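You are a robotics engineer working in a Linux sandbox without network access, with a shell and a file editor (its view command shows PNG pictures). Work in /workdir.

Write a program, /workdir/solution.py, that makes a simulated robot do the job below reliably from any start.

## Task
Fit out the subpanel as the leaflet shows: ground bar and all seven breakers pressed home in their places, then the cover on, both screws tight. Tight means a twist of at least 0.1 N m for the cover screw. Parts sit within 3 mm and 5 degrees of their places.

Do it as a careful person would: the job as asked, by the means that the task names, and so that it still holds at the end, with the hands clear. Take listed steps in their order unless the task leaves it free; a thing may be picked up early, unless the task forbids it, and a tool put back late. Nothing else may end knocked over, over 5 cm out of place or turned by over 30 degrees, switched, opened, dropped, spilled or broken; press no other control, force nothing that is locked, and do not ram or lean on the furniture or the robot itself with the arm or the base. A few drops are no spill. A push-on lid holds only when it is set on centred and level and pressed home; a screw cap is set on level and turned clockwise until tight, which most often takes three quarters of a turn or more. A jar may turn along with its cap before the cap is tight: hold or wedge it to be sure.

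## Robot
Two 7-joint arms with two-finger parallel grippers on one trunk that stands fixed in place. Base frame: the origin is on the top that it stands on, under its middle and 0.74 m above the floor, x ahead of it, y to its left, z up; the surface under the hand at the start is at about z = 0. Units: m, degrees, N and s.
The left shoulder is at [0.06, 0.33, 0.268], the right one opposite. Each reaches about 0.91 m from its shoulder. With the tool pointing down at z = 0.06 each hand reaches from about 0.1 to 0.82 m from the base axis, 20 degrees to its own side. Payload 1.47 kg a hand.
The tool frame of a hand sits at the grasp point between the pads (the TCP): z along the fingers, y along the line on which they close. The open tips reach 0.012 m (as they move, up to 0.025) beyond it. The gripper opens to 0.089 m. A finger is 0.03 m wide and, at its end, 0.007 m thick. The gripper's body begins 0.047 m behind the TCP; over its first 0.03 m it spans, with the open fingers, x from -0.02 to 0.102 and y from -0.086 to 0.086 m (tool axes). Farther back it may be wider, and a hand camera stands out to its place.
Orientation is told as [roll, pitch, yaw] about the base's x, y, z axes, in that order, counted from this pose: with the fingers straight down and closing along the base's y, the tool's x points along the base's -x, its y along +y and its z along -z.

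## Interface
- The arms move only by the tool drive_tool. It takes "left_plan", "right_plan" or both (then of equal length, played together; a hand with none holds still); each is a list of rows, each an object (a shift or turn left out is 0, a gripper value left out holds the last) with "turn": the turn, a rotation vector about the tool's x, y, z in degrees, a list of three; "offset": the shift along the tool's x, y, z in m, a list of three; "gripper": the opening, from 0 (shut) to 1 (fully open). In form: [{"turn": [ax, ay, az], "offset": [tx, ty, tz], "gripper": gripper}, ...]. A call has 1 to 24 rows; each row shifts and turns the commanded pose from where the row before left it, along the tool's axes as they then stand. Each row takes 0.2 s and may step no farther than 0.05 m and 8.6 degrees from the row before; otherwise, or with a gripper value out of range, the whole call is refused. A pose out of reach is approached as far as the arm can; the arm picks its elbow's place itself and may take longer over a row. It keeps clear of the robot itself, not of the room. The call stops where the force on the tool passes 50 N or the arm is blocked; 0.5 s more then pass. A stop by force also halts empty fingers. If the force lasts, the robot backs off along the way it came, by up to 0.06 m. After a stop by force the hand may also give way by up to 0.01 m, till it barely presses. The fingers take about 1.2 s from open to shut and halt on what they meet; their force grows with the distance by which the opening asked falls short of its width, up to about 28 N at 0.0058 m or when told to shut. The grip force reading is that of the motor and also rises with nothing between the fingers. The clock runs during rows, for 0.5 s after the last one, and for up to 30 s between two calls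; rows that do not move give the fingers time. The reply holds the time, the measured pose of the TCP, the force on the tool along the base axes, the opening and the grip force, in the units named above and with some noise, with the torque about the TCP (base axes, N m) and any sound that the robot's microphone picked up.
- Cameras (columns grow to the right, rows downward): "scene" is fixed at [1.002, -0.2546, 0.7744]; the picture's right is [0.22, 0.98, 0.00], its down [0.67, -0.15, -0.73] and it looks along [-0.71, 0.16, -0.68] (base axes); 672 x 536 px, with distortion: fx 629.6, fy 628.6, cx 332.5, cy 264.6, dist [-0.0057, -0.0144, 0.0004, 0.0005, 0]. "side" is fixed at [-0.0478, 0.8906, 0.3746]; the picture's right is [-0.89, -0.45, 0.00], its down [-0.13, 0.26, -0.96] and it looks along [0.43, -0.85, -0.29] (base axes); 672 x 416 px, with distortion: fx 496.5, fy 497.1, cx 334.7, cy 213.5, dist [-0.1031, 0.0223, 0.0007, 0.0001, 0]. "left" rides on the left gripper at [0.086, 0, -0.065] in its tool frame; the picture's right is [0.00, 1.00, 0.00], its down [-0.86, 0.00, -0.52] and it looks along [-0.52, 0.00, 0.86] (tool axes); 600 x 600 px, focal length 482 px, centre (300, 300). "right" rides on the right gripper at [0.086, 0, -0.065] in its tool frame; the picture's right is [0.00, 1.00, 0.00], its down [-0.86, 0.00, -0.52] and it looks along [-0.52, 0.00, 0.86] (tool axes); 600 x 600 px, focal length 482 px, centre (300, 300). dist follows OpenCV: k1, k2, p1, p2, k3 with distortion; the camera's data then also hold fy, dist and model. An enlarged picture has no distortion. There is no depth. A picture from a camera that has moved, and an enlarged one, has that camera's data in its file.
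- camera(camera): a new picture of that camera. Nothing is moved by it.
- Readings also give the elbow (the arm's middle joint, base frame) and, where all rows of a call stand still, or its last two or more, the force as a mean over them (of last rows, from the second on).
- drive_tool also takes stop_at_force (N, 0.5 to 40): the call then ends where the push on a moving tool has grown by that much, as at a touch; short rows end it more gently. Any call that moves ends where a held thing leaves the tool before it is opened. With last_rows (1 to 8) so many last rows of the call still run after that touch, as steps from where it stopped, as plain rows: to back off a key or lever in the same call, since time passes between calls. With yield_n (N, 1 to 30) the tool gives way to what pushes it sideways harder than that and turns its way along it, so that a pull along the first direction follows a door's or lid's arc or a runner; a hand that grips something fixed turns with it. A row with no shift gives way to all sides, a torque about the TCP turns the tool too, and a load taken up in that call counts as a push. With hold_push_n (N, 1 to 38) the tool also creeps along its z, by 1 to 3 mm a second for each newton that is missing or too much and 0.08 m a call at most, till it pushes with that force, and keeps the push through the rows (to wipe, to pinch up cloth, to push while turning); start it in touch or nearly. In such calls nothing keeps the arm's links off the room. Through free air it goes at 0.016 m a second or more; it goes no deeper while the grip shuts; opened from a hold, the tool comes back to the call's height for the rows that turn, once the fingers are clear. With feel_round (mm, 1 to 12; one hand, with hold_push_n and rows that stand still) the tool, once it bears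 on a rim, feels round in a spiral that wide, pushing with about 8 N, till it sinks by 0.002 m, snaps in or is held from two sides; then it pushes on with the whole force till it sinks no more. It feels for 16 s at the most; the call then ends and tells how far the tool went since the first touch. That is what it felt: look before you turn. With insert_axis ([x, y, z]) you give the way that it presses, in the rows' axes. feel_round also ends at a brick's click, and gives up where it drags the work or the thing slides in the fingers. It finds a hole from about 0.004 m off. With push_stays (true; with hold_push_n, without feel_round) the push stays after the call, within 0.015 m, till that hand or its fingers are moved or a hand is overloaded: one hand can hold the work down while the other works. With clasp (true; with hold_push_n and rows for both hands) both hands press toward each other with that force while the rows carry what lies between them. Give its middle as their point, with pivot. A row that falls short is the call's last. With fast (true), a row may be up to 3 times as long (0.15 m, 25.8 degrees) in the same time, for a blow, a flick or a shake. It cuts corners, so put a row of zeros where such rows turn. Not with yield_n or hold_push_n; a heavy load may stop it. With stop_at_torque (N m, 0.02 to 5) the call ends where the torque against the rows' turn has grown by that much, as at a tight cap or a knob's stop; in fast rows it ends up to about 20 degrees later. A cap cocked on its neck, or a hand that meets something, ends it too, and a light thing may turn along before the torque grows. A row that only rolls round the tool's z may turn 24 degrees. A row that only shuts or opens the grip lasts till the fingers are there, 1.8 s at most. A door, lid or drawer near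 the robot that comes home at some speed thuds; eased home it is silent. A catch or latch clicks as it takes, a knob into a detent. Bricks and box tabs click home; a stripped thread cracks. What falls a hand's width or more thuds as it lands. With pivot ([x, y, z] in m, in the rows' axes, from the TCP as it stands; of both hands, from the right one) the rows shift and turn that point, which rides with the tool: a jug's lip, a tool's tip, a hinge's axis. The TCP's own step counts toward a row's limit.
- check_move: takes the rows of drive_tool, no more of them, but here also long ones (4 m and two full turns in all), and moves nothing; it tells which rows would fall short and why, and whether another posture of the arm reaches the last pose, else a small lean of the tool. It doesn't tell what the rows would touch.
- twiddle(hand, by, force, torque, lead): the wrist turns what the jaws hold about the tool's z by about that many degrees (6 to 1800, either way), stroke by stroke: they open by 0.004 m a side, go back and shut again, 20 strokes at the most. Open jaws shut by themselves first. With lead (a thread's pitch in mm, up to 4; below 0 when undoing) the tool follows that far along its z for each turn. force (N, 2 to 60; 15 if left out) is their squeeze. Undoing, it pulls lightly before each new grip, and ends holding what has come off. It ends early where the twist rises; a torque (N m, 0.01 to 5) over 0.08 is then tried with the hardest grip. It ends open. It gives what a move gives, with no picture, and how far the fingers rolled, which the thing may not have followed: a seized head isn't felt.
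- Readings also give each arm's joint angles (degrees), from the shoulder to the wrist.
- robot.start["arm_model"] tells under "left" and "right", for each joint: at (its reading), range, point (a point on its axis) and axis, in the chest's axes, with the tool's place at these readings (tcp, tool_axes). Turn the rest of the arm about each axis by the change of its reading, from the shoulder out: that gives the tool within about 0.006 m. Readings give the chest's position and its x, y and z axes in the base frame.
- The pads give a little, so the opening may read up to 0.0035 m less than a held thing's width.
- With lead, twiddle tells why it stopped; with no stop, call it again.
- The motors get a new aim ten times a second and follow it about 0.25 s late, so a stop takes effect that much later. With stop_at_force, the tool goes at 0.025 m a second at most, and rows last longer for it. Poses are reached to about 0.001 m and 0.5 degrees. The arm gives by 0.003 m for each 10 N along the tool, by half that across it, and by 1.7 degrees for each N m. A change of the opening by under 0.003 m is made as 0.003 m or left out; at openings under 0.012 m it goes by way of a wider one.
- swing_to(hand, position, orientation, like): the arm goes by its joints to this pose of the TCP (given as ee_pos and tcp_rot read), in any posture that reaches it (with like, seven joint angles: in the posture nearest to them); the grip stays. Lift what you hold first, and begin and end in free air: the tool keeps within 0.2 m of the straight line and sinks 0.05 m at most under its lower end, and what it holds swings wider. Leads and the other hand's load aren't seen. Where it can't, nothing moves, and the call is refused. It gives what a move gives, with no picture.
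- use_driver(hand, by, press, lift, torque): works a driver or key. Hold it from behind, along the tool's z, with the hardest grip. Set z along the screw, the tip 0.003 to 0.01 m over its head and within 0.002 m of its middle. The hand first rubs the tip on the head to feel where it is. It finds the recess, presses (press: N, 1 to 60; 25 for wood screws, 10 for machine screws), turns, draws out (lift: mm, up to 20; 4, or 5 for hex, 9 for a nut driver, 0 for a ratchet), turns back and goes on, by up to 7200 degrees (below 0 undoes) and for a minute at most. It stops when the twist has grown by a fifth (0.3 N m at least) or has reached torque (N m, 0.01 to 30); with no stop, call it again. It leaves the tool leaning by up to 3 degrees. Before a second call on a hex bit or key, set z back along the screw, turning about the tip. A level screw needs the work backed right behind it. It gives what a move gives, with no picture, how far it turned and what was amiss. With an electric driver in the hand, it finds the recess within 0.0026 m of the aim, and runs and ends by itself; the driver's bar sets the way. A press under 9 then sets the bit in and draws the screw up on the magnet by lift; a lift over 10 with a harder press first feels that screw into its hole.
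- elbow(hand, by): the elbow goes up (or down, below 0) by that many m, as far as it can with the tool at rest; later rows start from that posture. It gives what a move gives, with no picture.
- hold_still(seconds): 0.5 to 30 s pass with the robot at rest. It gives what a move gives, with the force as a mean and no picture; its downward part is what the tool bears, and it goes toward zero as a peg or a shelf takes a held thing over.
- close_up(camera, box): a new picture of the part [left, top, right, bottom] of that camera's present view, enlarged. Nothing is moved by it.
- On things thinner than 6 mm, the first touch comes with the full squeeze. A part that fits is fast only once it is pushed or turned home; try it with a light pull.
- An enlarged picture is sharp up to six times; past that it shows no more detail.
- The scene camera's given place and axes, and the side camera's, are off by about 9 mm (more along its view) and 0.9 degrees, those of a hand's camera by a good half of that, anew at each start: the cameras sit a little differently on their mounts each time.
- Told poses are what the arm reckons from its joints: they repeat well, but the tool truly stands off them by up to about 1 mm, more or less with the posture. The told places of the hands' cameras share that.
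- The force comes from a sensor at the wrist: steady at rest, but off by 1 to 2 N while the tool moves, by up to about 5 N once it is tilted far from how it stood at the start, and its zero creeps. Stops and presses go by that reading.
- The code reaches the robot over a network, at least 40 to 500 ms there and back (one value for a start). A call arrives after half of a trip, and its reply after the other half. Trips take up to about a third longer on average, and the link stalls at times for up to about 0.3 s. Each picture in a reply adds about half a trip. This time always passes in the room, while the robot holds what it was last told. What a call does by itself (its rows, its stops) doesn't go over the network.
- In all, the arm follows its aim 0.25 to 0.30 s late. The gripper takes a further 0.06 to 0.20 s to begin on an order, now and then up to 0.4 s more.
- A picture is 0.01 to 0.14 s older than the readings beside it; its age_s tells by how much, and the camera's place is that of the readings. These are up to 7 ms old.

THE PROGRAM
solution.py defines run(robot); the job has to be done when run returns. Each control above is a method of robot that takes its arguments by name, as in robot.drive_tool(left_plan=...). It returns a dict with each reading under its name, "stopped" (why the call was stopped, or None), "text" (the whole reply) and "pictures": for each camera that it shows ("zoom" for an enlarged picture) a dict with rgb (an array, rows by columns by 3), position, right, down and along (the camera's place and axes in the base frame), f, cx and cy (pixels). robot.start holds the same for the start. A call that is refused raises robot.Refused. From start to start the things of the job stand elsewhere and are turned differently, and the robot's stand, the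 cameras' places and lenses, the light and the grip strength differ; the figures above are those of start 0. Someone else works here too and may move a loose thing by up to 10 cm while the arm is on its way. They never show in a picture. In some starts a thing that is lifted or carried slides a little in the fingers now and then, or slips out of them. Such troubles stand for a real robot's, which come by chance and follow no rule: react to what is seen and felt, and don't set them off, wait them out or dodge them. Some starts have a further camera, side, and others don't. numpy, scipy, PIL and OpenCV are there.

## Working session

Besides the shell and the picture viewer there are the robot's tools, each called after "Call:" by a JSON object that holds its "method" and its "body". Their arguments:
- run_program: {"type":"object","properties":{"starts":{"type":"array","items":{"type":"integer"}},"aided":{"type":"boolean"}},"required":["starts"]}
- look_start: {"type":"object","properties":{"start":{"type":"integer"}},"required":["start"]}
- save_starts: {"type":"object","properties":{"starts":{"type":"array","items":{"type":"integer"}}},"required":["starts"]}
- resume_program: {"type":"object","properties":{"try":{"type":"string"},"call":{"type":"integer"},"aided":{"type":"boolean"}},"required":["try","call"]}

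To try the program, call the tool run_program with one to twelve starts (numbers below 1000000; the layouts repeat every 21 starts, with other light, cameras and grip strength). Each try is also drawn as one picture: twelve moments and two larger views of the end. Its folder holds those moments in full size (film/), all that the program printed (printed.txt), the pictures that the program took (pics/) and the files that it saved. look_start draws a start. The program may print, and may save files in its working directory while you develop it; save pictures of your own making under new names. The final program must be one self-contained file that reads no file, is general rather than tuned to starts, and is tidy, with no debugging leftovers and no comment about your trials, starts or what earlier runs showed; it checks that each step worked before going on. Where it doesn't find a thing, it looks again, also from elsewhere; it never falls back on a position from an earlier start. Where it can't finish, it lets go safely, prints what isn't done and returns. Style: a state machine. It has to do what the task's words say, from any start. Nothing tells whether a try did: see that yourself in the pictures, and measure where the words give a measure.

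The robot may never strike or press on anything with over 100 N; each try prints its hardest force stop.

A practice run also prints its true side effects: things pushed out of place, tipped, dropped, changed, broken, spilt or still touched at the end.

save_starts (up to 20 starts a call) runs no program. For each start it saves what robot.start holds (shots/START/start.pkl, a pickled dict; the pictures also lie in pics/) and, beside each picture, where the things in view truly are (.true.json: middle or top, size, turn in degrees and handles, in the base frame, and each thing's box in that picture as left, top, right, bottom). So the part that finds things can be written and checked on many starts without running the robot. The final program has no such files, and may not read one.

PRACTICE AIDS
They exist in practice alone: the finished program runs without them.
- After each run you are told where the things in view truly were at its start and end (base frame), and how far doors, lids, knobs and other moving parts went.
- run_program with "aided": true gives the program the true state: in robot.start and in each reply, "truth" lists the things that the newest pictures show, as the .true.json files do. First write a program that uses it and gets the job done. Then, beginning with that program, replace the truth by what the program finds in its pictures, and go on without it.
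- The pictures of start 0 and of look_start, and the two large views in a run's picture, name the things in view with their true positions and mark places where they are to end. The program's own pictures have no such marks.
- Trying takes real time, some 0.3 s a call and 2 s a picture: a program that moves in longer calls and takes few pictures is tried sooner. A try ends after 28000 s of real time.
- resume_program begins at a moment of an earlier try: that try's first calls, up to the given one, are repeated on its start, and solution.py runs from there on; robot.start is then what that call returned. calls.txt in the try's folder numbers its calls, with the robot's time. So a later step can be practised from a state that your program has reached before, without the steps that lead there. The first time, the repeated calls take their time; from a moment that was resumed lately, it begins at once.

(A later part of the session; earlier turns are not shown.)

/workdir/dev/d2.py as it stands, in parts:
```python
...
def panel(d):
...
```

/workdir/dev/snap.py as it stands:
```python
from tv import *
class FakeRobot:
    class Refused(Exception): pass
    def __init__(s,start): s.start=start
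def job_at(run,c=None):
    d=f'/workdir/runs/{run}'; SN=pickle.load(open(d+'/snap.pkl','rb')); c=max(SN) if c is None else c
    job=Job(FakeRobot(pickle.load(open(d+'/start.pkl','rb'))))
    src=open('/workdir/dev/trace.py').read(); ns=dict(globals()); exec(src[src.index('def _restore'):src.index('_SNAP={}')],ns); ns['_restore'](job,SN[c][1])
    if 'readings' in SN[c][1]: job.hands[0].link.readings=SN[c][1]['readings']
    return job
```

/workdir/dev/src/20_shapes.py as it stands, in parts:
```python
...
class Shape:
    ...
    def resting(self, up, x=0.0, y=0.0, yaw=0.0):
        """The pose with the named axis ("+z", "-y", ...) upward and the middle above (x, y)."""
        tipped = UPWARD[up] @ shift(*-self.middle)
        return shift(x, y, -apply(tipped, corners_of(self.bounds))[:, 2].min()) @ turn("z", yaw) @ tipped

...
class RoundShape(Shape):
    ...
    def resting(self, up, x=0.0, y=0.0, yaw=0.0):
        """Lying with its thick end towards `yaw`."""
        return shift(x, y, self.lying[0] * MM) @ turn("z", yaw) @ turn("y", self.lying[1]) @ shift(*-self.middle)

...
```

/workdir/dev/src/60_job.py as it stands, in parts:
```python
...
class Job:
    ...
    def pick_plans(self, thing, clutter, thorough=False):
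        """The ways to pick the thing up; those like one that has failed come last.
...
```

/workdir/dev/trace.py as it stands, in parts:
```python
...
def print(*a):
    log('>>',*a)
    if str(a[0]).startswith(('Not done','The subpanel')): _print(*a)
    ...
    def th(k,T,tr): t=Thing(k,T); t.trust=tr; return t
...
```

Call:
{"method": "run_program", "body": {"starts": [147,148,149,150,151,152,153]}}

```text
start 147: the program ran to its end; ended at 2262 s after 1218 calls; force stops 0; side effects: none; picture: runs/049_start147/film.png
truly, at the start (base frame, m): steel cover middle [0.38, -0.362, 0.011], turned -92.0 degrees; red double breaker middle [0.446, 0.112, 0.027], turned -174.0 degrees; yellow breaker middle [0.346, 0.17, 0.013], turned -94.0 degrees; yellow breaker middle [0.121, 0.165, 0.013], turned 101.0 degrees; blue breaker middle [0.097, -0.103, 0.013], turned 48.0 degrees; green breaker middle [0.222, 0.183, 0.013], turned -159.0 degrees; yellow breaker middle [0.221, 0.288, 0.035], turned -74.0 degrees; blue breaker middle [0.213, 0.381, 0.013], turned -139.0 degrees; ground bar middle [0.342, 0.304, 0.006], turned 69.0 degrees; cover screw middle [0.475, 0.036, 0.004], turned -5.0 degrees; cover screw middle [0.261, 0.106, 0.004], turned 39.0 degrees; subpanel leaflet middle [0.6, -0.035, 0.133], turned -91.0 degrees; screw block middle [0.208, 0.068, 0.007], turned -90.0 degrees; subpanel screwdriver middle [0.215, -0.126, 0.015], turned -76.0 degrees
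truly, at the end (base frame, m): steel cover middle [0.345, -0.06, 0.069], turned -90.0 degrees; red double breaker middle [0.345, 0.024, 0.047], turned -90.0 degrees; yellow breaker middle [0.345, -0.018, 0.047], turned -90.0 degrees; yellow breaker middle [0.345, -0.13, 0.047], turned -90.0 degrees; blue breaker middle [0.345, -0.074, 0.047], turned -90.0 degrees; green breaker middle [0.345, -0.102, 0.047], turned -90.0 degrees; yellow breaker middle [0.345, -0.046, 0.047], turned -90.0 degrees; blue breaker middle [0.345, -0.158, 0.047], turned -90.0 degrees; ground bar middle [0.283, -0.06, 0.038], turned -90.0 degrees; cover screw middle [0.277, 0.065, 0.052], turned -62.0 degrees; cover screw middle [0.414, -0.185, 0.052], turned 105.0 degrees; blue handwheel middle [0.31, -0.537, 0.01], turned -90.0 degrees; red handwheel middle [0.24, -0.537, 0.01], turned -90.0 degrees; red handwheel middle [0.38, -0.537, 0.01], turned -90.0 degrees; bonnet nut middle [0.31, -0.607, 0.008], turned -90.0 degrees; bonnet nut middle [0.24, -0.607, 0.008], turned -90.0 degrees
Setback: the pictures don't show the ground bar on its holder.
Done: ground bar on its holder.
Done: red breaker in slots 1 and 2.
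Done: yellow breaker in slot 3.
Setback: the left arm was stopped on its way: stopped (left hand): the held thing left the tool; the commanded pose is now the measured one.
Done: yellow breaker in slot 4.
Done: blue breaker in slot 5.
Done: green breaker in slot 6.
Done: yellow breaker in slot 7.
Done: blue breaker in slot 8.
Setback: something is in the way of the right hand.
Done: cover on the box.
Setback: the left hand was stopped: stopped in row 3 (left hand): the held thing left the tool; the commanded pose is now the measured one.
Done: near screw in its hole.
Done: far screw in its hole.
Setback: the left hand was stopped: stopped in row 3 (left hand): the held thing left the tool; the commanded pose is now the measured one.
Done: near screw tight.
Setback: the screw does not go down.
Done: far screw tight.
Done: screwdriver back in its place.
The subpanel is fitted out.

start 148: the program ran to its end; ended at 1824 s after 1073 calls; force stops 0; side effects: none; picture: runs/049_start148/film.png
truly, at the start (base frame, m): steel cover middle [0.327, -0.083, 0.011], turned -168.0 degrees; red double breaker middle [0.472, 0.193, 0.027], turned 97.0 degrees; yellow breaker middle [0.126, 0.643, 0.013], turned -57.0 degrees; yellow breaker middle [0.401, 0.602, 0.013], turned 123.0 degrees; blue breaker middle [0.374, 0.462, 0.013], turned -82.0 degrees; green breaker middle [0.47, 0.35, 0.013], turned -154.0 degrees; yellow breaker middle [0.602, 0.555, 0.013], turned 141.0 degrees; blue breaker middle [0.277, 0.532, 0.013], turned -73.0 degrees; ground bar middle [0.473, 0.524, 0.008], turned -78.0 degrees; cover screw middle [0.288, 0.419, 0.004], turned -39.0 degrees; subpanel leaflet middle [0.624, 0.24, 0.133], turned -90.0 degrees;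 rubber mallet middle [0.81, -0.22, 0.169], turned 90.0 degrees; blue handwheel middle [0.45, -0.237, 0.01], turned -90.0 degrees; red handwheel middle [0.38, -0.237, 0.01], turned -90.0 degrees; blue handwheel middle [0.31, -0.237, 0.01], turned -90.0 degrees; bonnet nut middle [0.45, -0.307, 0.008], turned -90.0 degrees
truly, at the end (base frame, m): steel cover middle [0.346, 0.239, 0.069], turned -90.0 degrees; red double breaker middle [0.345, 0.324, 0.047], turned -90.0 degrees; yellow breaker middle [0.345, 0.17, 0.047], turned -90.0 degrees; yellow breaker middle [0.345, 0.254, 0.047], turned -90.0 degrees; blue breaker middle [0.345, 0.226, 0.047], turned -90.0 degrees; green breaker middle [0.345, 0.198, 0.047], turned -90.0 degrees; yellow breaker middle [0.345, 0.282, 0.047], turned -90.0 degrees; blue breaker middle [0.345, 0.142, 0.047], turned -90.0 degrees; ground bar middle [0.283, 0.24, 0.038], turned -90.0 degrees; cover screw middle [0.277, 0.365, 0.052], turned -110.0 degrees; cover screw middle [0.413, 0.116, 0.052], turned 101.0 degrees; water manifold middle [0.331, -0.64, 0.039], turned -90.0 degrees; valve cartridge middle [0.315, -0.382, 0.028], turned -90.0 degrees; valve cartridge middle [0.255, -0.382, 0.028], turned -90.0 degrees; valve cartridge middle [0.375, -0.382, 0.028], turned -90.0 degrees; cartridge block middle [0.345, -0.382, 0.007], turned -90.0 degrees
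Done: ground bar on its holder.
Done: red breaker in slots 1 and 2.
Done: yellow breaker in slot 3.
Done: yellow breaker in slot 4.
Done: blue breaker in slot 5.
Done: green breaker in slot 6.
Done: yellow breaker in slot 7.
Done: blue breaker in slot 8.
Setback: the cover does not go in.
Setback: the cover does not go in.
Done: cover on the box.
Done: near screw in its hole.
Done: far screw in its hole.
Setback: the screw does not go down.
Done: near screw tight.
Setback: the screw does not go down.
Setback: the screw does not go down.
Done: far screw tight.
Done: screwdriver back in its place.
The subpanel is fitted out.

start 149: the program ran to its end; ended at 1377 s after 774 calls; force stops 0; side effects: none; picture: runs/049_start149/film.png
truly, at the start (base frame, m): steel cover middle [0.366, 0.033, 0.011], turned -176.0 degrees; red double breaker middle [0.461, 0.496, 0.027], turned -4.0 degrees; yellow breaker middle [0.32, 0.616, 0.013], turned -105.0 degrees; yellow breaker middle [0.47, 0.61, 0.013], turned 109.0 degrees; blue breaker middle [0.341, 0.735, 0.013], turned -165.0 degrees; green breaker middle [0.601, 0.626, 0.013], turned -147.0 degrees; yellow breaker middle [0.181, 0.699, 0.013], turned 102.0 degrees; blue breaker middle [0.025, 0.502, 0.013], turned 138.0 degrees; ground bar middle [0.459, 0.736, 0.006], turned -64.0 degrees; cover screw middle [0.527, 0.673, 0.004], turned 19.0 degrees; cover screw middle [0.138, 0.437, 0.004], turned 122.0 degrees; blue handwheel middle [0.45, -0.137, 0.01], turned -90.0 degrees; red handwheel middle [0.38, -0.137, 0.01], turned -90.0 degrees; blue handwheel middle [0.31, -0.137, 0.01], turned -90.0 degrees; bonnet nut middle [0.45, -0.207, 0.008], turned -90.0 degrees; subpanel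 leaflet middle [0.624, 0.34, 0.133], turned -90.0 degrees
truly, at the end (base frame, m): steel cover middle [0.345, 0.34, 0.069], turned -90.0 degrees; red double breaker middle [0.345, 0.424, 0.047], turned -90.0 degrees; yellow breaker middle [0.345, 0.382, 0.047], turned -90.0 degrees; yellow breaker middle [0.345, 0.354, 0.047], turned -90.0 degrees; blue breaker middle [0.345, 0.326, 0.047], turned -90.0 degrees; green breaker middle [0.345, 0.298, 0.047], turned -90.0 degrees; yellow breaker middle [0.345, 0.27, 0.047], turned -90.0 degrees; blue breaker middle [0.345, 0.242, 0.047], turned -90.0 degrees; ground bar middle [0.283, 0.34, 0.038], turned -90.0 degrees; cover screw middle [0.439, 0.39, 0.004], turned 7.0 degrees; cover screw middle [0.277, 0.465, 0.058], turned -20.0 degrees; water manifold middle [0.331, -0.54, 0.039], turned -90.0 degrees; screw block middle [0.208, 0.468, 0.007], turned -90.0 degrees; manifold leaflet middle [0.614, -0.54, 0.133], turned -90.0 degrees; valve cartridge middle [0.315, -0.282, 0.028], turned -90.0 degrees; valve cartridge middle [0.255, -0.282, 0.028], turned -90.0 degrees
Done: ground bar on its holder.
Done: red breaker in slots 1 and 2.
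Done: yellow breaker in slot 3.
Done: yellow breaker in slot 4.
Done: blue breaker in slot 5.
Done: green breaker in slot 6.
Setback: the left arm was stopped on its way: stopped (left hand): the held thing left the tool; the commanded pose is now the measured one.
Done: yellow breaker in slot 7.
Done: blue breaker in slot 8.
Done: cover on the box.
Setback: the left arm was stopped on its way: stopped (left hand): the held thing left the tool; the commanded pose is now the measured one.
Setback: there is no way to pick up the screw.
Done: near screw in its hole.
Setback: there is no way to pick up the screw.
Setback: there is no way to pick up the screw.
Setback: there is no way to pick up the screw.
Setback: there is no way to pick up the screw.
Setback: there is no way to pick up the screw.
Setback: there is no way to pick up the screw.
Setback: there is no way to pick up the screw.
Setback: there is no way to pick up the screw.
Setback: there is no way to pick up the screw.
Setback: there is no way to pick up the screw.
Setback: there is no way to pick up the screw.
Setback: there is no way to pick up the screw.
Setback: there is no way to pick up the screw.
Setback: there is no way to pick up the screw.
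Setback: there is no way to pick up the screw.
Setback: there is no way to pick up the screw.
Setback: there is no way to pick up the screw.
Not done: far screw in its hole.
Not done: near screw tight.
Not done: far screw tight.

start 150: the program ran to its end; ended at 2264 s after 1042 calls; force stops 0; side effects: none; picture: runs/049_start150/film.png
truly, at the start (base frame, m): steel cover middle [0.304, -0.36, 0.011], turned 173.0 degrees; red double breaker middle [0.467, 0.086, 0.027], turned 51.0 degrees; yellow breaker middle [0.238, 0.171, 0.013], turned 6.0 degrees; yellow breaker middle [0.465, 0.163, 0.013], turned -168.0 degrees; blue breaker middle [0.116, 0.006, 0.013], turned 98.0 degrees; green breaker middle [0.483, -0.019, 0.013], turned -90.0 degrees; yellow breaker middle [0.225, 0.302, 0.013], turned -178.0 degrees; blue breaker middle [0.333, 0.343, 0.013], turned -38.0 degrees; ground bar middle [0.503, 0.28, 0.006], turned 115.0 degrees; cover screw middle [0.021, 0.077, 0.004], turned 174.0 degrees; cover screw middle [0.39, 0.209, 0.004], turned 33.0 degrees; subpanel leaflet middle [0.624, -0.06, 0.133], turned -90.0 degrees; subpanel screwdriver middle [0.215, -0.102, 0.015], turned -96.0 degrees; screw block middle [0.208, 0.068, 0.007], turned -90.0 degrees
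truly, at the end (base frame, m): steel cover middle [0.345, -0.06, 0.069], turned -90.0 degrees; red double breaker middle [0.345, 0.024, 0.047], turned -90.0 degrees; yellow breaker middle [0.345, -0.046, 0.047], turned -90.0 degrees; yellow breaker middle [0.345, -0.018, 0.047], turned -90.0 degrees; blue breaker middle [0.345, -0.158, 0.047], turned -90.0 degrees; green breaker middle [0.345, -0.102, 0.047], turned -90.0 degrees; yellow breaker middle [0.345, -0.13, 0.047], turned -90.0 degrees; blue breaker middle [0.345, -0.074, 0.047], turned -90.0 degrees; ground bar middle [0.283, -0.06, 0.038], turned 90.0 degrees; cover screw middle [0.414, -0.184, 0.052], turned -154.0 degrees; cover screw middle [0.276, 0.065, 0.052], turned 70.0 degrees; blue handwheel middle [0.31, -0.537, 0.01], turned -90.0 degrees; red handwheel middle [0.24, -0.537, 0.01], turned -90.0 degrees; red handwheel middle [0.38, -0.537, 0.01], turned -90.0 degrees; bonnet nut middle [0.31, -0.607, 0.008], turned -90.0 degrees; bonnet nut middle [0.24, -0.607, 0.008], turned -90.0 degrees
Done: ground bar on its holder.
Done: red breaker in slots 1 and 2.
Done: yellow breaker in slot 3.
Done: yellow breaker in slot 4.
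Done: blue breaker in slot 5.
Setback: the left hand was stopped: stopped in row 3 (left hand): the held thing left the tool; the commanded pose is now the measured one.
Done: green breaker in slot 6.
Done: yellow breaker in slot 7.
Done: blue breaker in slot 8.
Done: cover on the box.
Setback: the screw is not where it was seen.
Done: near screw in its hole.
Done: far screw in its hole.
Done: near screw tight.
Done: far screw tight.
Done: screwdriver back in its place.
The subpanel is fitted out.

start 151: the program ran to its end; ended at 2070 s after 1066 calls; force stops 0; side effects: none; picture: runs/049_start151/film.png
truly, at the start (base frame, m): steel cover middle [0.319, 0.102, 0.011], turned -5.0 degrees; red double breaker middle [0.24, 0.816, 0.027], turned -3.0 degrees; yellow breaker middle [0.073, 0.653, 0.013], turned 24.0 degrees; yellow breaker middle [0.357, 0.824, 0.013], turned -28.0 degrees; blue breaker middle [0.109, 0.82, 0.013], turned -48.0 degrees; green breaker middle [0.479, 0.477, 0.013], turned 45.0 degrees; yellow breaker middle [0.231, 0.7, 0.013], turned 39.0 degrees; blue breaker middle [0.342, 0.657, 0.035], turned 100.0 degrees; ground bar middle [0.527, 0.742, 0.006], turned 61.0 degrees; cover screw middle [0.417, 0.723, 0.004], turned 139.0 degrees; cover screw middle [0.474, 0.602, 0.004], turned 1.0 degrees; blue handwheel middle [0.45, -0.037, 0.01], turned -90.0 degrees; red handwheel middle [0.38, -0.037, 0.01], turned -90.0 degrees; blue handwheel middle [0.31, -0.037, 0.01], turned -90.0 degrees; bonnet nut middle [0.45, -0.107, 0.008], turned -90.0 degrees; bonnet nut middle [0.38, -0.107, 0.008], turned -90.0 degrees
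truly, at the end (base frame, m): steel cover middle [0.345, 0.44, 0.069], turned -90.0 degrees; red double breaker middle [0.345, 0.524, 0.047], turned -90.0 degrees; yellow breaker middle [0.345, 0.37, 0.047], turned -90.0 degrees; yellow breaker middle [0.345, 0.482, 0.047], turned -90.0 degrees; blue breaker middle [0.345, 0.342, 0.047], turned -90.0 degrees; green breaker middle [0.345, 0.398, 0.047], turned -90.0 degrees; yellow breaker middle [0.345, 0.454, 0.047], turned -90.0 degrees; blue breaker middle [0.345, 0.426, 0.047], turned -90.0 degrees; ground bar middle [0.283, 0.44, 0.038], turned 90.0 degrees; cover screw middle [0.276, 0.565, 0.052], turned -174.0 degrees; cover screw middle [0.413, 0.316, 0.052], turned 159.0 degrees; water manifold middle [0.331, -0.44, 0.039], turned -90.0 degrees; screw block middle [0.204, 0.611, 0.007], turned -99.0 degrees; subpanel screwdriver middle [0.173, 0.346, 0.015], turned -100.0 degrees; gauge block middle [0.315, -0.79, 0.008], turned -90.0 degrees; manifold leaflet middle [0.614, -0.44, 0.133], turned -90.0 degrees
Done: ground bar on its holder.
Done: red breaker in slots 1 and 2.
Setback: the right arm was stopped on its way: stopped (right hand): the held thing left the tool; the commanded pose is now the measured one.
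Done: yellow breaker in slot 3.
Done: yellow breaker in slot 4.
Done: blue breaker in slot 5.
Done: green breaker in slot 6.
Setback: the left arm was stopped on its way: stopped (left hand): the held thing left the tool; the commanded pose is now the measured one.
Done: yellow breaker in slot 7.
Setback: the left hand was stopped: stopped in row 3 (left hand): the held thing left the tool; the commanded pose is now the measured one.
Done: blue breaker in slot 8.
Done: cover on the box.
Done: near screw in its hole.
Done: far screw in its hole.
Done: near screw tight.
Setback: the screw does not go down.
Done: far screw tight.
Done: screwdriver back in its place.
The subpanel is fitted out.

start 152: the program ran to its end; ended at 2047 s after 1141 calls; force stops 0; side effects: none; picture: runs/049_start152/film.png
truly, at the start (base frame, m): steel cover middle [0.315, 0.126, 0.011], turned 16.0 degrees; red double breaker middle [0.49, 0.715, 0.027], turned 177.0 degrees; yellow breaker middle [0.071, 0.714, 0.013], turned -52.0 degrees; yellow breaker middle [0.226, 0.746, 0.013], turned 45.0 degrees; blue breaker middle [0.37, 0.698, 0.013], turned 177.0 degrees; green breaker middle [0.425, 0.85, 0.013], turned -18.0 degrees; yellow breaker middle [0.415, 0.608, 0.035], turned 69.0 degrees; blue breaker middle [0.11, 0.54, 0.013], turned 116.0 degrees; ground bar middle [0.472, 0.491, 0.006], turned -132.0 degrees; cover screw middle [0.346, 0.821, 0.004], turned 16.0 degrees; red handwheel middle [0.38, -0.037, 0.01], turned -90.0 degrees; blue handwheel middle [0.45, -0.037, 0.01], turned -90.0 degrees; blue handwheel middle [0.31, -0.037, 0.01], turned -90.0 degrees; bonnet nut middle [0.38, -0.107, 0.008], turned -90.0 degrees; bonnet nut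 middle [0.45, -0.107, 0.008], turned -90.0 degrees; bonnet nut middle [0.31, -0.107, 0.008], turned -90.0 degrees
truly, at the end (base frame, m): steel cover middle [0.346, 0.441, 0.069], turned -90.0 degrees; red double breaker middle [0.345, 0.524, 0.047], turned -90.0 degrees; yellow breaker middle [0.345, 0.454, 0.047], turned -90.0 degrees; yellow breaker middle [0.345, 0.37, 0.047], turned -90.0 degrees; blue breaker middle [0.345, 0.426, 0.047], turned -90.0 degrees; green breaker middle [0.345, 0.398, 0.047], turned -90.0 degrees; yellow breaker middle [0.345, 0.482, 0.047], turned -90.0 degrees; blue breaker middle [0.345, 0.342, 0.047], turned -90.0 degrees; cover screw middle [0.414, 0.315, 0.052], turned 170.0 degrees; cover screw middle [0.277, 0.565, 0.052], turned -13.0 degrees; water manifold middle [0.331, -0.44, 0.039], turned -90.0 degrees; screw block middle [0.208, 0.568, 0.007], turned -90.0 degrees; subpanel screwdriver middle [0.207, 0.377, 0.015], turned -90.0 degrees; gauge block middle [0.315, -0.79, 0.008], turned -90.0 degrees; manifold leaflet middle [0.614, -0.44, 0.133], turned -90.0 degrees; subpanel leaflet middle [0.624, 0.44, 0.133], turned -90.0 degrees
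Setback: the pictures don't show the ground bar on its holder.
Done: ground bar on its holder.
Done: red breaker in slots 1 and 2.
Done: yellow breaker in slot 3.
Done: yellow breaker in slot 4.
Done: blue breaker in slot 5.
Done: green breaker in slot 6.
Done: yellow breaker in slot 7.
Done: blue breaker in slot 8.
Setback: the left hand was stopped: stopped in row 3 (left hand): the held thing left the tool; the commanded pose is now the measured one.
Done: cover on the box.
Done: near screw in its hole.
Done: far screw in its hole.
Done: near screw tight.
Done: far screw tight.
Done: screwdriver back in its place.
The subpanel is fitted out.

start 153: the program ran to its end; ended at 1744 s after 934 calls; force stops 0; side effects: none; picture: runs/049_start153/film.png
truly, at the start (base frame, m): steel cover middle [0.279, 0.019, 0.011], turned -167.0 degrees; red double breaker middle [0.586, 0.646, 0.027], turned -150.0 degrees; yellow breaker middle [0.113, 0.536, 0.013], turned 59.0 degrees; yellow breaker middle [0.531, 0.732, 0.013], turned 12.0 degrees; blue breaker middle [0.414, 0.569, 0.013], turned 114.0 degrees; green breaker middle [0.357, 0.759, 0.013], turned 5.0 degrees; yellow breaker middle [0.244, 0.777, 0.013], turned 36.0 degrees; blue breaker middle [0.228, 0.639, 0.013], turned 11.0 degrees; ground bar middle [0.366, 0.658, 0.006], turned -9.0 degrees; cover screw middle [0.311, 0.523, 0.004], turned -9.0 degrees; cover screw middle [0.157, 0.623, 0.004], turned -152.0 degrees; blue handwheel middle [0.45, -0.137, 0.01], turned -90.0 degrees; red handwheel middle [0.38, -0.137, 0.01], turned -90.0 degrees; blue handwheel middle [0.31, -0.137, 0.01], turned -90.0 degrees; bonnet nut middle [0.45, -0.207, 0.008], turned -90.0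 degrees; rubber mallet middle [0.81, -0.12, 0.169], turned 90.0 degrees
truly, at the end (base frame, m): steel cover middle [0.345, 0.34, 0.069], turned -90.0 degrees; red double breaker middle [0.345, 0.424, 0.047], turned -90.0 degrees; yellow breaker middle [0.345, 0.27, 0.047], turned -90.0 degrees; yellow breaker middle [0.345, 0.354, 0.047], turned -90.0 degrees; blue breaker middle [0.345, 0.242, 0.047], turned -90.0 degrees; green breaker middle [0.345, 0.298, 0.047], turned -90.0 degrees; yellow breaker middle [0.345, 0.382, 0.047], turned -90.0 degrees; blue breaker middle [0.345, 0.326, 0.047], turned -90.0 degrees; ground bar middle [0.283, 0.34, 0.038], turned 90.0 degrees; cover screw middle [0.414, 0.215, 0.052], turned 167.0 degrees; cover screw middle [0.276, 0.464, 0.052], turned 138.0 degrees; water manifold middle [0.331, -0.54, 0.039], turned -90.0 degrees; screw block middle [0.208, 0.468, 0.007], turned -90.0 degrees; manifold leaflet middle [0.614, -0.54, 0.133], turned -90.0 degrees; valve cartridge middle [0.315, -0.282, 0.028], turned -90.0 degrees; valve cartridge middle [0.255, -0.282, 0.028], turned -90.0 degrees
Done: ground bar on its holder.
Done: red breaker in slots 1 and 2.
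Done: yellow breaker in slot 3.
Done: yellow breaker in slot 4.
Done: blue breaker in slot 5.
Done: green breaker in slot 6.
Done: yellow breaker in slot 7.
Done: blue breaker in slot 8.
Done: cover on the box.
Done: near screw in its hole.
Done: far screw in its hole.
Done: near screw tight.
Done: far screw tight.
Done: screwdriver back in its place.
The subpanel is fitted out.
```

```bash
cd /workdir; sort -k2 -n -r dev/mem.txt | head -2; ls runs/049_start149 runs/049_start149/pics | tail -15; tail -12 runs/049_start149/calls.txt; cat dev/src/48_grasps.py
```

```text
04:35 3176 808 596096 466084 455360 439548 426872 410952 329320 23776
04:36 3072 912 604224 455360 435360 410952 408396 401836 329320 23708
817_zoom.png
819_zoom.json
819_zoom.png
821_zoom.json
821_zoom.png
822_left.json
822_left.png
824_zoom.json
824_zoom.png
826_zoom.json
826_zoom.png
828_zoom.json
828_zoom.png
829_left.json
829_left.png
762 1353.1 s close_up
763 1356.5 s camera
764 1359.0 s swing_to
765 1359.2 s close_up
766 1362.2 s swing_to
767 1362.3 s close_up
768 1365.2 s swing_to
769 1365.4 s close_up
770 1368.8 s camera
771 1372.5 s swing_to
772 1375.3 s swing_to
773 1377.4 s swing_to


# ------------------------------------------------------------------------------------------------
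# The ways to hold each part
# ------------------------------------------------------------------------------------------------

class Grasp(NamedTuple):
    G: np.ndarray           # the tool's pose in the thing's frame
    width: float
    cost: float = 0.0
    play: float = 0.014     # by how much the fingers open beyond the width
    slack: float = 0.004    # by how much a good hold may differ from the width

    @property
    def opening(self):
        return min(self.width + self.play, OPEN)


def pinches(closing, width, centre, approaches, depths, cost=0.0, aside=0.0):
    """Grasps across an axis, in mm and degrees, with the camera on either side.

    The `approaches` are turns about that axis, counted from straight down (from y, if it is z).
    The tips end `depths` past the centre and `aside` from it. A shallower hold costs more.
    """
    y, first = np.eye(3)["xyz".index(closing)], np.array((0, 1, 0) if closing == "z" else (0, 0, -1))
    grasps = []
    for angle, depth in itertools.product(approaches, depths):
        z = turn(closing, angle)[:3, :3] @ first
        x = np.cross(y, z)
        G = pose(np.array([x, y, z]).T, (np.array(centre) + depth * z + aside * x) * MM - tip_reach(width * MM) * z)
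        grasps += [Grasp(G @ turn("z", way), width * MM, cost + 0.3 * depths.index(depth)) for way in (0, 180)]
    return grasps


def breaker_grasps(shape):
    """Final: by the ends of the cap, tips on the shoulders and clear of the slot before."""
    thickness = np.ptp(shape.bounds[:, 1]) / MM
    final = pinches("x", 40, (0, -3.5, 45.2), [0], [0])
    sideways = [angle + lean for angle in (90, 270) for lean in (0, -15, 15, -30, 30, -45, 45)]
    upright = [angle + lean for angle in (0, 180) for lean in (0, -15, 15, -30, 30)]
    others = (pinches("x", 74, (0, 0, 23), [0, 180] + sideways, [2, -3, -thickness / 4 - 2])
              + pinches("y", thickness, (0, 0, 23), range(0, 360, 30), [0, -10])
              + pinches("z", 59.8, (14, 0, 29.9), [0, 180], [2, -3], 1.0)
              + [grasp for x in (-37, 37) for grasp in pinches("z", 45, (x, 0, 22.5), upright, [2, -3], 2.0)])
    return final, others


LEANS = ((0, 5), (15, 6), (30, 2.5), (44, 0))       # degrees, and by how many mm the fingers then reach past the place


def low_pinches(lying, place, yaws, width, cost, slack=0.004, leans=LEANS):
    """Grasps for a tight spot: the lowest corners of the leaning fingers take a lying thing at `place` (mm)."""
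    grasps = []
    for yaw, (lean, aside), way in itertools.product(yaws, leans, (0, 180)):
        T = (shift(place[0] * MM, place[1] * MM, 1.2 * MM) @ turn("z", yaw) @ shift(x=aside * MM) @ turn("y", lean)
             @ shift(x=-15 * MM, z=tip_reach(width * MM)) @ turn("z", way) @ DOWN)
        grasps.append(Grasp(inverse(lying) @ T, width * MM, cost, slack=slack))
    return grasps


def bar_grasps(shape):
    """Final: by its top alone, since the fingers are too thick to follow it down beside the panel's wall."""
    final = pinches("x", 12, (0, 0, 8.5), [0], [0])
    others = pinches("x", 12, (0, 0, 8), [90, 270], [-33], 1.0) + pinches("z", 16, (0, 0, 8), [0, 180], [-33], 1.0)
    for y in (0, -20, 20, -38, 38):
        others += pinches("x", 12, (0, y, 8), [0, 180], [6], abs(y) / 70)
        others += pinches("z", 16, (0, y, 8), [90, 270], [4.3], abs(y) / 70)
    for (up, width), end in itertools.product((("+z", 12), ("-z", 12), ("+x", 16), ("-x", 16)), (-1, 1)):
        others += low_pinches(shape.resting(up), (0, 47 * end), [90 * end], width, 3.0)
    return final, others


def scoops(angles, leans, cost):
    """Grasps askew round the whole screw. It comes to lie between the fingers as it will, so they only move it."""
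    grasps, lying = [], SHAPES["screw"].resting("+z")
    for askew, lean in itertools.product(angles, leans):
        width = max(24 * np.sin(np.radians(askew)) + 8.2 * np.cos(np.radians(askew)), 11)
        yaws = (askew, -askew, 180 + askew, 180 - askew)
        grasps += low_pinches(lying, (0, 0), yaws, width, cost + lean[0] / 6, (width - 3) * MM, [lean])
    return grasps


def screw_grasps(shape):
    """It is picked by the head with the shank standing out, taken by the shank, then by the head from behind.

    All three close the same way, since a head that is taken askew stays askew.
    """
    final = pinches("y", 10.5, (0, 0, 15), [0], [0])
    others = pinches("y", 5.2, (0, 0, 10), [180], [0])
    for lean in (0, 10, 20):
        others += pinches("y", 10.5, (0, 0, 22), [-81.3 - lean], [4.5, 3.6, 2.7], lean / 20, -10.5)
    lying = shape.resting("+z")
    for place, yaws, width, cost in (((10, 0), (0, 180), 10.5, 1.0), ((-3, 0), (0, 180), 5.2, 1.5),
                                     ((0, 0), (90, 270), 24, 1.5), ((4, 0), (-25, 25, 155, 205), 18, 3.0)):
        others += low_pinches(lying, place, yaws, width, cost, max(width - 3, 3) * MM)
    return final, others + scoops((30, 45, 60, 75), ((0, 13), (8, 10)), 2.5)


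def driver_grasps():
    """Final: from behind. Before that, across its handle; in a tight spot at a slant, or by its shaft.

    It slips out of a shallow hold, and a camera that sees it end on tells little of how it is held.
    """
    others, handle, shaft = [], (32, (16, 9, 6, 3.5)), (6, (5, 2.5))        # width, and depths of the hold
    for z, (width, depths), cost in ((139, handle, 0), (176, handle, 0), (73, shaft, 1), (55, shaft, 2.5)):
        for depth, slant in itertools.product(depths, (0, -15, 15, -28, 28, -40, 40)):
            if depth > 9 and slant:
                continue
            unsure = abs(slant) / 40 + 0.4 * max(9 - depth, 0)
            for grasp in pinches("y", width, (0, 0, z), [slant - DriverShape.lying[1]], [depth], cost + unsure):
                x, _, along = (grasp.G @ CAMERA_MOUNT)[:3, 3] - (0, 0, 0.15)
                grasp = grasp._replace(cost=grasp.cost + 3 * (abs(x) < 0.47 * abs(along)))
                others += [grasp._replace(G=turn("z", roll) @ grasp.G) for roll in (0, -5, 5, -10, 10, -16, 16, 180)]
    return pinches("y", 32, (0, 0, 161), [0], [0]), others


@functools.cache
def makeshift_grasps(kind):
    """For a part that has come to lie in a tight spot: any hold by a good bit of the pads, from any side."""
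    if kind == "screw":
        leans = ((0, 20), (4, 13), (4, 20), (8, 13), (8, 19), (13, 9), (13, 13), (20, 6))
        return scoops((0, 10, 20, 30, 45, 60, 75, 85), leans, 3.0)
    boxes, dice = SHAPES[kind].boxes, np.random.default_rng(0)
    zones = [(0, boxes[0]), (2, boxes[0])] if kind == "bar" else []      # closing axis, and the box that is pinched
    if kind in BREAKERS:
        zones = [(0, boxes[0]), (0, boxes[1]), (1, boxes[0]), (1, boxes[1]), (2, boxes[0]),
                 (2, boxes[1] * [(1, 1, 0), (1, 1, 1)])]
    pad = np.mgrid[-14:15:2, 0:1, -19:0:2].reshape(3, -1).T * MM
    grasps = []
    for axis, box in zones:
        width, rims = box[1, axis] - box[0, axis], box + [[-0.012], [0.012]]
        rims[:, axis] = box[:, axis].mean()
        for grasp in pinches("xyz"[axis], width / MM, (0, 0, 0), dice.uniform(0, 360, 7000 // len(zones)), [0]):
            G = shift(*dice.uniform(*rims)) @ grasp.G
            touched = apply(G, pad + (0, 0, tip_reach(width)))
            touched = touched[((touched > box[0]) & (touched < box[1])).all(1)]
            if len(touched) >= 10:
                lever = np.linalg.norm(touched.mean(0) - boxes[0].mean(0))
                grasps.append(Grasp(G, width, 3 + 40 * lever + 30 / len(touched)))
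    return grasps


DRAWN_BACK = np.array([shift(z=-z) for z in (0, 0.012, 0.025, 0.045)])


class Holds:
    """A part's grasps: the `final` ones in which it can be fitted, and the `others`."""

    def __init__(self, shape, final, others=(), depths=(-0.005, 0.004), skew=12):
        own = Solids([(np.eye(4), shape.boxes)])
        self.final, self.depths, self.skew = final, depths, skew
        self.others = [grasp for grasp in others
                       if own.gap_to_boxes(grasp.G @ DRAWN_BACK, hand_boxes(grasp.width + 2 * MM)).min() > 0]

    def is_final(self, grasp):
        """Whether this is a final grasp, even if it is deeper by as much as `depths` allow or turned by `skew`."""
        tips = shift(z=tip_reach(grasp.width))
        offsets = [inverse(final.G @ tips) @ grasp.G @ tips for final in self.final]
        return any(np.hypot(*T[:2, 3]) < 7 * MM and self.depths[0] < T[2, 3] < self.depths[1]
                   and angle_between(T, np.eye(4)) < self.skew for T in offsets)


def beside(held, grasps, gap=3 * MM):
    """Those grasps that the other hand can take while one holds, and that let that one draw back."""
    staying = Solids([(held.G, hand_boxes(held.width))])
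    leaving = Solids([(held.G @ back, hand_boxes(held.opening)) for back in DRAWN_BACK])
    free = []
    for (width, opening), alike in itertools.groupby(grasps, lambda grasp: (grasp.width, grasp.opening)):
        alike = list(alike)
        poses = np.array([grasp.G for grasp in alike])
        coming = staying.gap_to_boxes((poses[:, None] @ DRAWN_BACK).reshape(-1, 4, 4), hand_boxes(opening), 2 * gap)
        gaps = np.hstack([coming.reshape(len(alike), -1), leaving.gap_to_boxes(poses, hand_boxes(width), 2 * gap)])
        free += itertools.compress(alike, gaps.min(1) > gap)
    return free


HOLDS = {colour: Holds(SHAPES[colour], *breaker_grasps(SHAPES[colour]), (-0.009, 0.004)) for colour in BREAKERS}
HOLDS["bar"] = Holds(SHAPES["bar"], *bar_grasps(SHAPES["bar"]))
HOLDS["screw"] = Holds(SHAPES["screw"], *screw_grasps(SHAPES["screw"]))
HOLDS["driver"] = Holds(SHAPES["driver"], *driver_grasps(), (-0.01, 0.012), 6)
HOLDS["cover"] = Holds(SHAPES["cover"], [grasp for lean in (0, -15, 15, -30, 30) for grasp in pinches(
    "x", 13.5, (45, 0, 7.5 + 13 * np.sin(np.radians(abs(lean)))), [lean], [0], abs(lean) / 15)], depths=(-0.009, 0.004))
```

View /workdir/runs/049_start149/film.png

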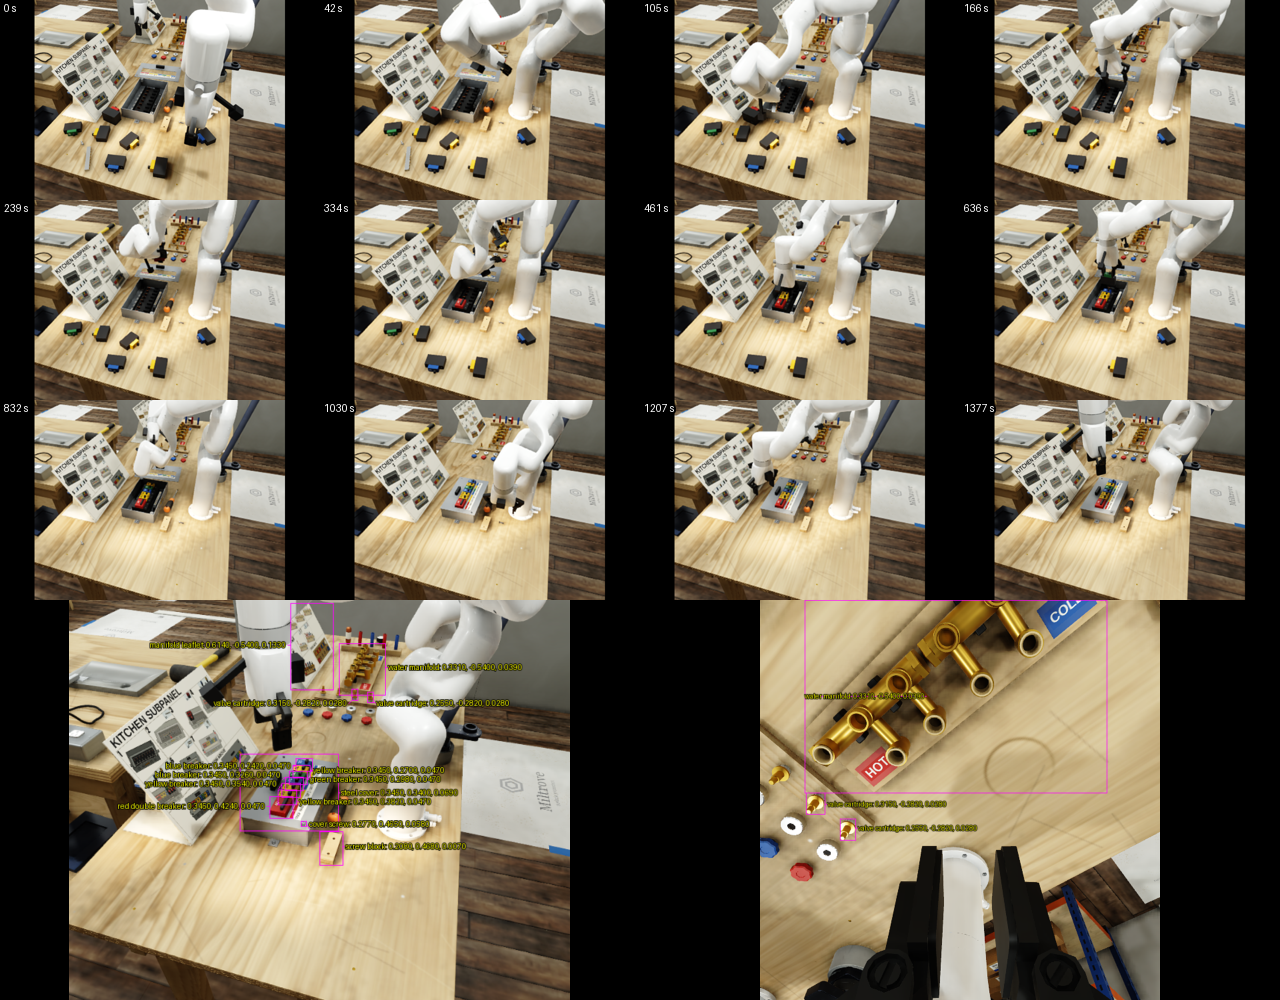

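```bash
cd /workdir/dev; grep -n "Done: cover" -A8 ../runs/046_start128/log.txt | cut -c1-150; grep -n "^def hand_boxes" -B32 -A16 src/30_arm.py; grep -n "def panel_shape" -A32 src/20_shapes.py; grep -n "def leaflet_shape" -A16 src/20_shapes.py; python - <<'E'
import cv2,numpy as np
ims=[cv2.resize(cv2.imread(f'/workdir/runs/049_start149/pics/{n}.png'),(400,400)) for n in ('824_zoom','826_zoom','829_left')]
cv2.imwrite('/workdir/v/a.png',np.hstack(ims))
E
```

```text
658:>> Done: cover on the box.
659-choose call 579 t 1244 cpu 120
660-examine call 579 t 1244 cpu 122
661-   polish screw pics[582, 584, 586] ok [0.81, 0.58, 3.0] at [527.5 673.6   4.8] tilt 83
662-pick call 587 t 1264 cpu 128
663-   plan pick up the screw left cost 3.2 w10+14 G [-18.6   0.   35.5] r[180.  -81.3   0. ] q[-38.  30.   0. 101.  -0.  49.  99.]
664-   polish screw pics[590] ok [0.82, 0.58, 1.0] at [528.7 672.5   4.2] tilt 81
665-   line left left [ 0.3 -0.7  0.5] a0.1
666-   line left left [ 0.6 -0.6  0.3] a0.1
231:def panel_shape():
232-    walls = [box_mm(-82, -79, -135, 135, 0, 58), box_mm(79, 82, -135, 135, 0, 58),
233-             box_mm(-82, 82, -135, -132, 0, 58), box_mm(-82, 82, 132, 135, 0, 58)]
234-    inner = [box_mm(-70, -54, -60, 60, 0, 30), box_mm(-40, -38, -113, 113, 0, 26),
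235-             box_mm(38, 40, -113, 113, 0, 26), box_mm(-79, 79, -132, 132, 0, 3),
236-             box_mm(-11, 11, -158, 158, 0, 6), box_mm(-40, 40, -113, 113, 0, 11)]
237-    inner += [box_mm(11, 25, y - 1, y + 1, 0, 25) for y in range(-98, 99, 28)]
238-    marks = [rectangle_marks(-82, 82, -135, 135, 58, 8), rectangle_marks(-79, 79, -132, 132, 58, 8, -1)]
239-    for x, y in np.array(BOSSES) / MM:
240-        inner.append(box_mm(x - 6, x + 6, y - 6, y + 6, 0, 58))
241-        marks += [circle_marks(x, y, 58, 7.9, 12, 1), circle_marks(x, y, 58, 2.1, 16, -1)]
242-    marks += [circle_marks(-62, y, 38, 2.1, 8, 1) for y in (-40, 40)]
243-    marks += [rectangle_marks(47.3, 60.0, y - 6.15, y + 6.15, 3.5, 5, 1) for y in np.arange(-98, 99, 28)]
244-    return Shape(walls + inner, marks)
245-
246-
247-class CoverShape(Shape):
248-    """A plate with a window and two holes, a label on one side and a knob on the other."""
249-
250-    steepest = 50
251-
252-    def __init__(self):
253-        half = np.array([box_mm(21.7, 86, -120.4, 139, 0, 2), box_mm(21.7, 64.4, -139, -119, 0, 2),
254-                         box_mm(72.6, 86, -139, -119, 0, 2), box_mm(63, 74, -139, -128.6, 0, 2),
255-                         box_mm(-23, 23, -139, -112.5, 0, 2)])
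256-        knob = box_mm(38.4, 51.4, -27.3, 27.3, 2, 21)
257-        marks = [rectangle_marks(-86, 86, -139, 139, 2, 8), rectangle_marks(-21.7, 21.7, -112.5, 112.5, 2, 8),
258-                 rectangle_marks(-57, -28.8, -112.3, 112.3, 2, 8, 1), box_marks(knob, 5)]
259-        marks += [rectangle_marks(x - 4.1, x + 4.1, y - 4.1, y + 4.1, 2, 1.6) for x, y in np.array(BOSSES) / MM]
260-        super().__init__([*half, *np.sort(half * (-1, -1, 1), axis=1), knob], marks)
261-
262-    def lookalikes(self, T):
263-        return [T, T @ turn("z", 180)]
```

View /workdir/v/a.png

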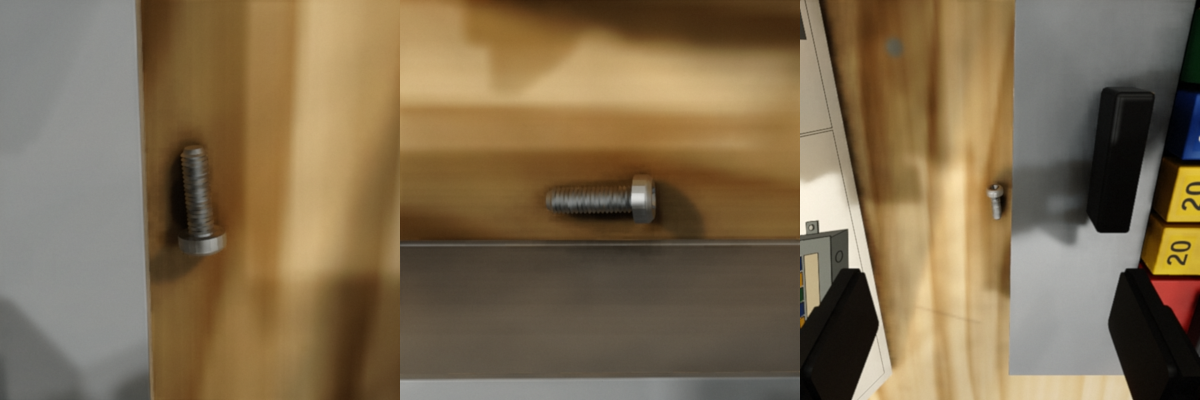

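```bash
cd /workdir/dev; grep -n "def hand_boxes" -B36 -A16 src/*.py | cut -d- -f3- | cut -c1-130; grep -n "class Leaflet\|def leaflet" -A14 src/*.py | cut -d- -f3- | cut -c1-130; cat > a10.py <<'E'
from snap import *
job=job_at('046_start128',587); th=job.target; job.missed=[]; W=job.world
print('panel',W.panel.T[:3,3], 'leaflet',W.leaflet.T[:3,3])
for x in (437,439,441,443,446,450):
  for yaw in (0,45,97,135,180,277):
    th.T=th.shape.resting('+z',x/1000,.39,yaw)
    P=sorted(job.pick_plans(th,[],True),key=lambda p:p.cost)
    print(x,yaw,len(P),P and (round(P[0].cost,1),round(P[0].grasp.width*1000)),end=' | ')
  print()
E
time python a10.py
```

```text
    "leaflet": LeafletShape(),
    "block": Shape([box_mm(-45, 45, -16, 16, 0, 14)]),
    "cover": CoverShape(),
    "screw": ScrewShape(),
    "driver": DriverShape(),
    "bar": BarShape(),
    "red": BreakerShape(2),
    "yellow": BreakerShape(1),
    "blue": BreakerShape(1),
    "green": BreakerShape(1),
}

OPEN = 0.0889
CAMERA_MOUNT = pose(np.array([[0, 1, 0], [-0.8567, 0, -0.5158], [-0.5158, 0, 0.8567]]).T, (0.086, 0, -0.065))
CAMERA_LEAN = 31.05      # degrees between the camera's axis and the tool's


def tip_reach(opening):
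    """How far the finger tips reach beyond the TCP: the fingers swing on 55 mm links."""
    return float(np.sqrt(0.055 ** 2 - (opening / 2 - 0.009) ** 2) - 0.0299)


def finger_boxes(opening):
    """Pairs of boxes, from the tips back to the knuckles."""
    w, tip = opening / 2 / MM, tip_reach(opening) / MM
    right = [box_mm(-15, 15, w, w + 7, tip - 7.5, tip), box_mm(-15, 15, w, w + 14, tip - 42, tip - 7.5),
             box_mm(-16, 16, w, w + 23, tip - 50, tip - 42), box_mm(-16, 16, w - 5, w + 33, tip - 58, tip - 50),
             box_mm(-17, 17, 10, w + 45, -95, tip - 58)]
    return np.array([side for box in right for side in (box, box[::-1] * (0, -1, 0) + box * (1, 0, 1))])


HAND_BODY = np.array([box_mm(-26, 26, -48, 48, -77, -47), box_mm(-38, 38, -52, 52, -155, -77),
                      box_mm(-56, -20, -20, 20, -118, -70), box_mm(68, 104, -17, 17, -92, -52),
                      box_mm(30, 75, -6, 6, -128, -80), box_mm(-40, 40, -42, 42, -215, -155)])


src/20_shapes.py:314:def hand_boxes(opening):
    return np.vstack([finger_boxes(opening), HAND_BODY])


src/20_shapes.py:266:class LeafletShape(Shape):
    """A leaning board on a foot. Its frame lies in its lower edge, z up the face and x into it."""

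    def __init__(self):
        super().__init__([box_mm(0, 4, -210, 210, 0, 304), box_mm(0, 60, -210, 210, 0, 290)])

    def resting(self, up, x=0.0, y=0.0, yaw=0.0):
        return shift(x, y) @ turn("z", yaw) @ turn("y", 29.8)


SHAPES = {
    "panel": panel_shape(),
    "leaflet": LeafletShape(),
    "block": Shape([box_mm(-45, 45, -16, 16, 0, 14)]),
    "cover": CoverShape(),
panel [ 0.35  0.34 -0.  ] leaflet [0.52 0.34 0.  ]
437 0 16 (np.float64(3.6), 10) | 437 45 0 [] | 437 97 0 [] | 437 135 0 [] | 437 180 0 [] | 437 277 0 [] | 
439 0 16 (np.float64(4.0), 10) | 439 45 0 [] | 439 97 0 [] | 439 135 0 [] | 439 180 6 (np.float64(11.1), 5) | 439 277 0 [] | 
441 0 20 (np.float64(4.4), 10) | 441 45 0 [] | 441 97 0 [] | 441 135 0 [] | 441 180 8 (np.float64(10.6), 5) | 441 277 0 [] | 
443 0 22 (np.float64(4.9), 10) | 443 45 6 (np.float64(13.4), 23) | 443 97 4 (np.float64(15.6), 25) | 443 135 6 (np.float64(13.4), 23) | 443 180 20 (np.float64(10.1), 5) | 443 277 4 (np.float64(15.6), 25) | 
446 0 16 (np.float64(5.0), 10) | 446 45 8 (np.float64(12.8), 23) | 446 97 8 (np.float64(13.0), 25) | 446 135 8 (np.float64(12.8), 23) | 446 180 27 (np.float64(10.3), 5) | 446 277 8 (np.float64(13.0), 25) | 
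450 0 18 (np.float64(4.9), 10) | 450 45 22 (np.float64(11.8), 23) | 450 97 26 (np.float64(11.0), 24) | 450 135 23 (np.float64(11.8), 23) | 450 180 52 (np.float64(11.2), 5) | 450 277 26 (np.float64(11.0), 24) | 
real	0m18.438s
user	0m18.498s
sys	0m0.100s
```

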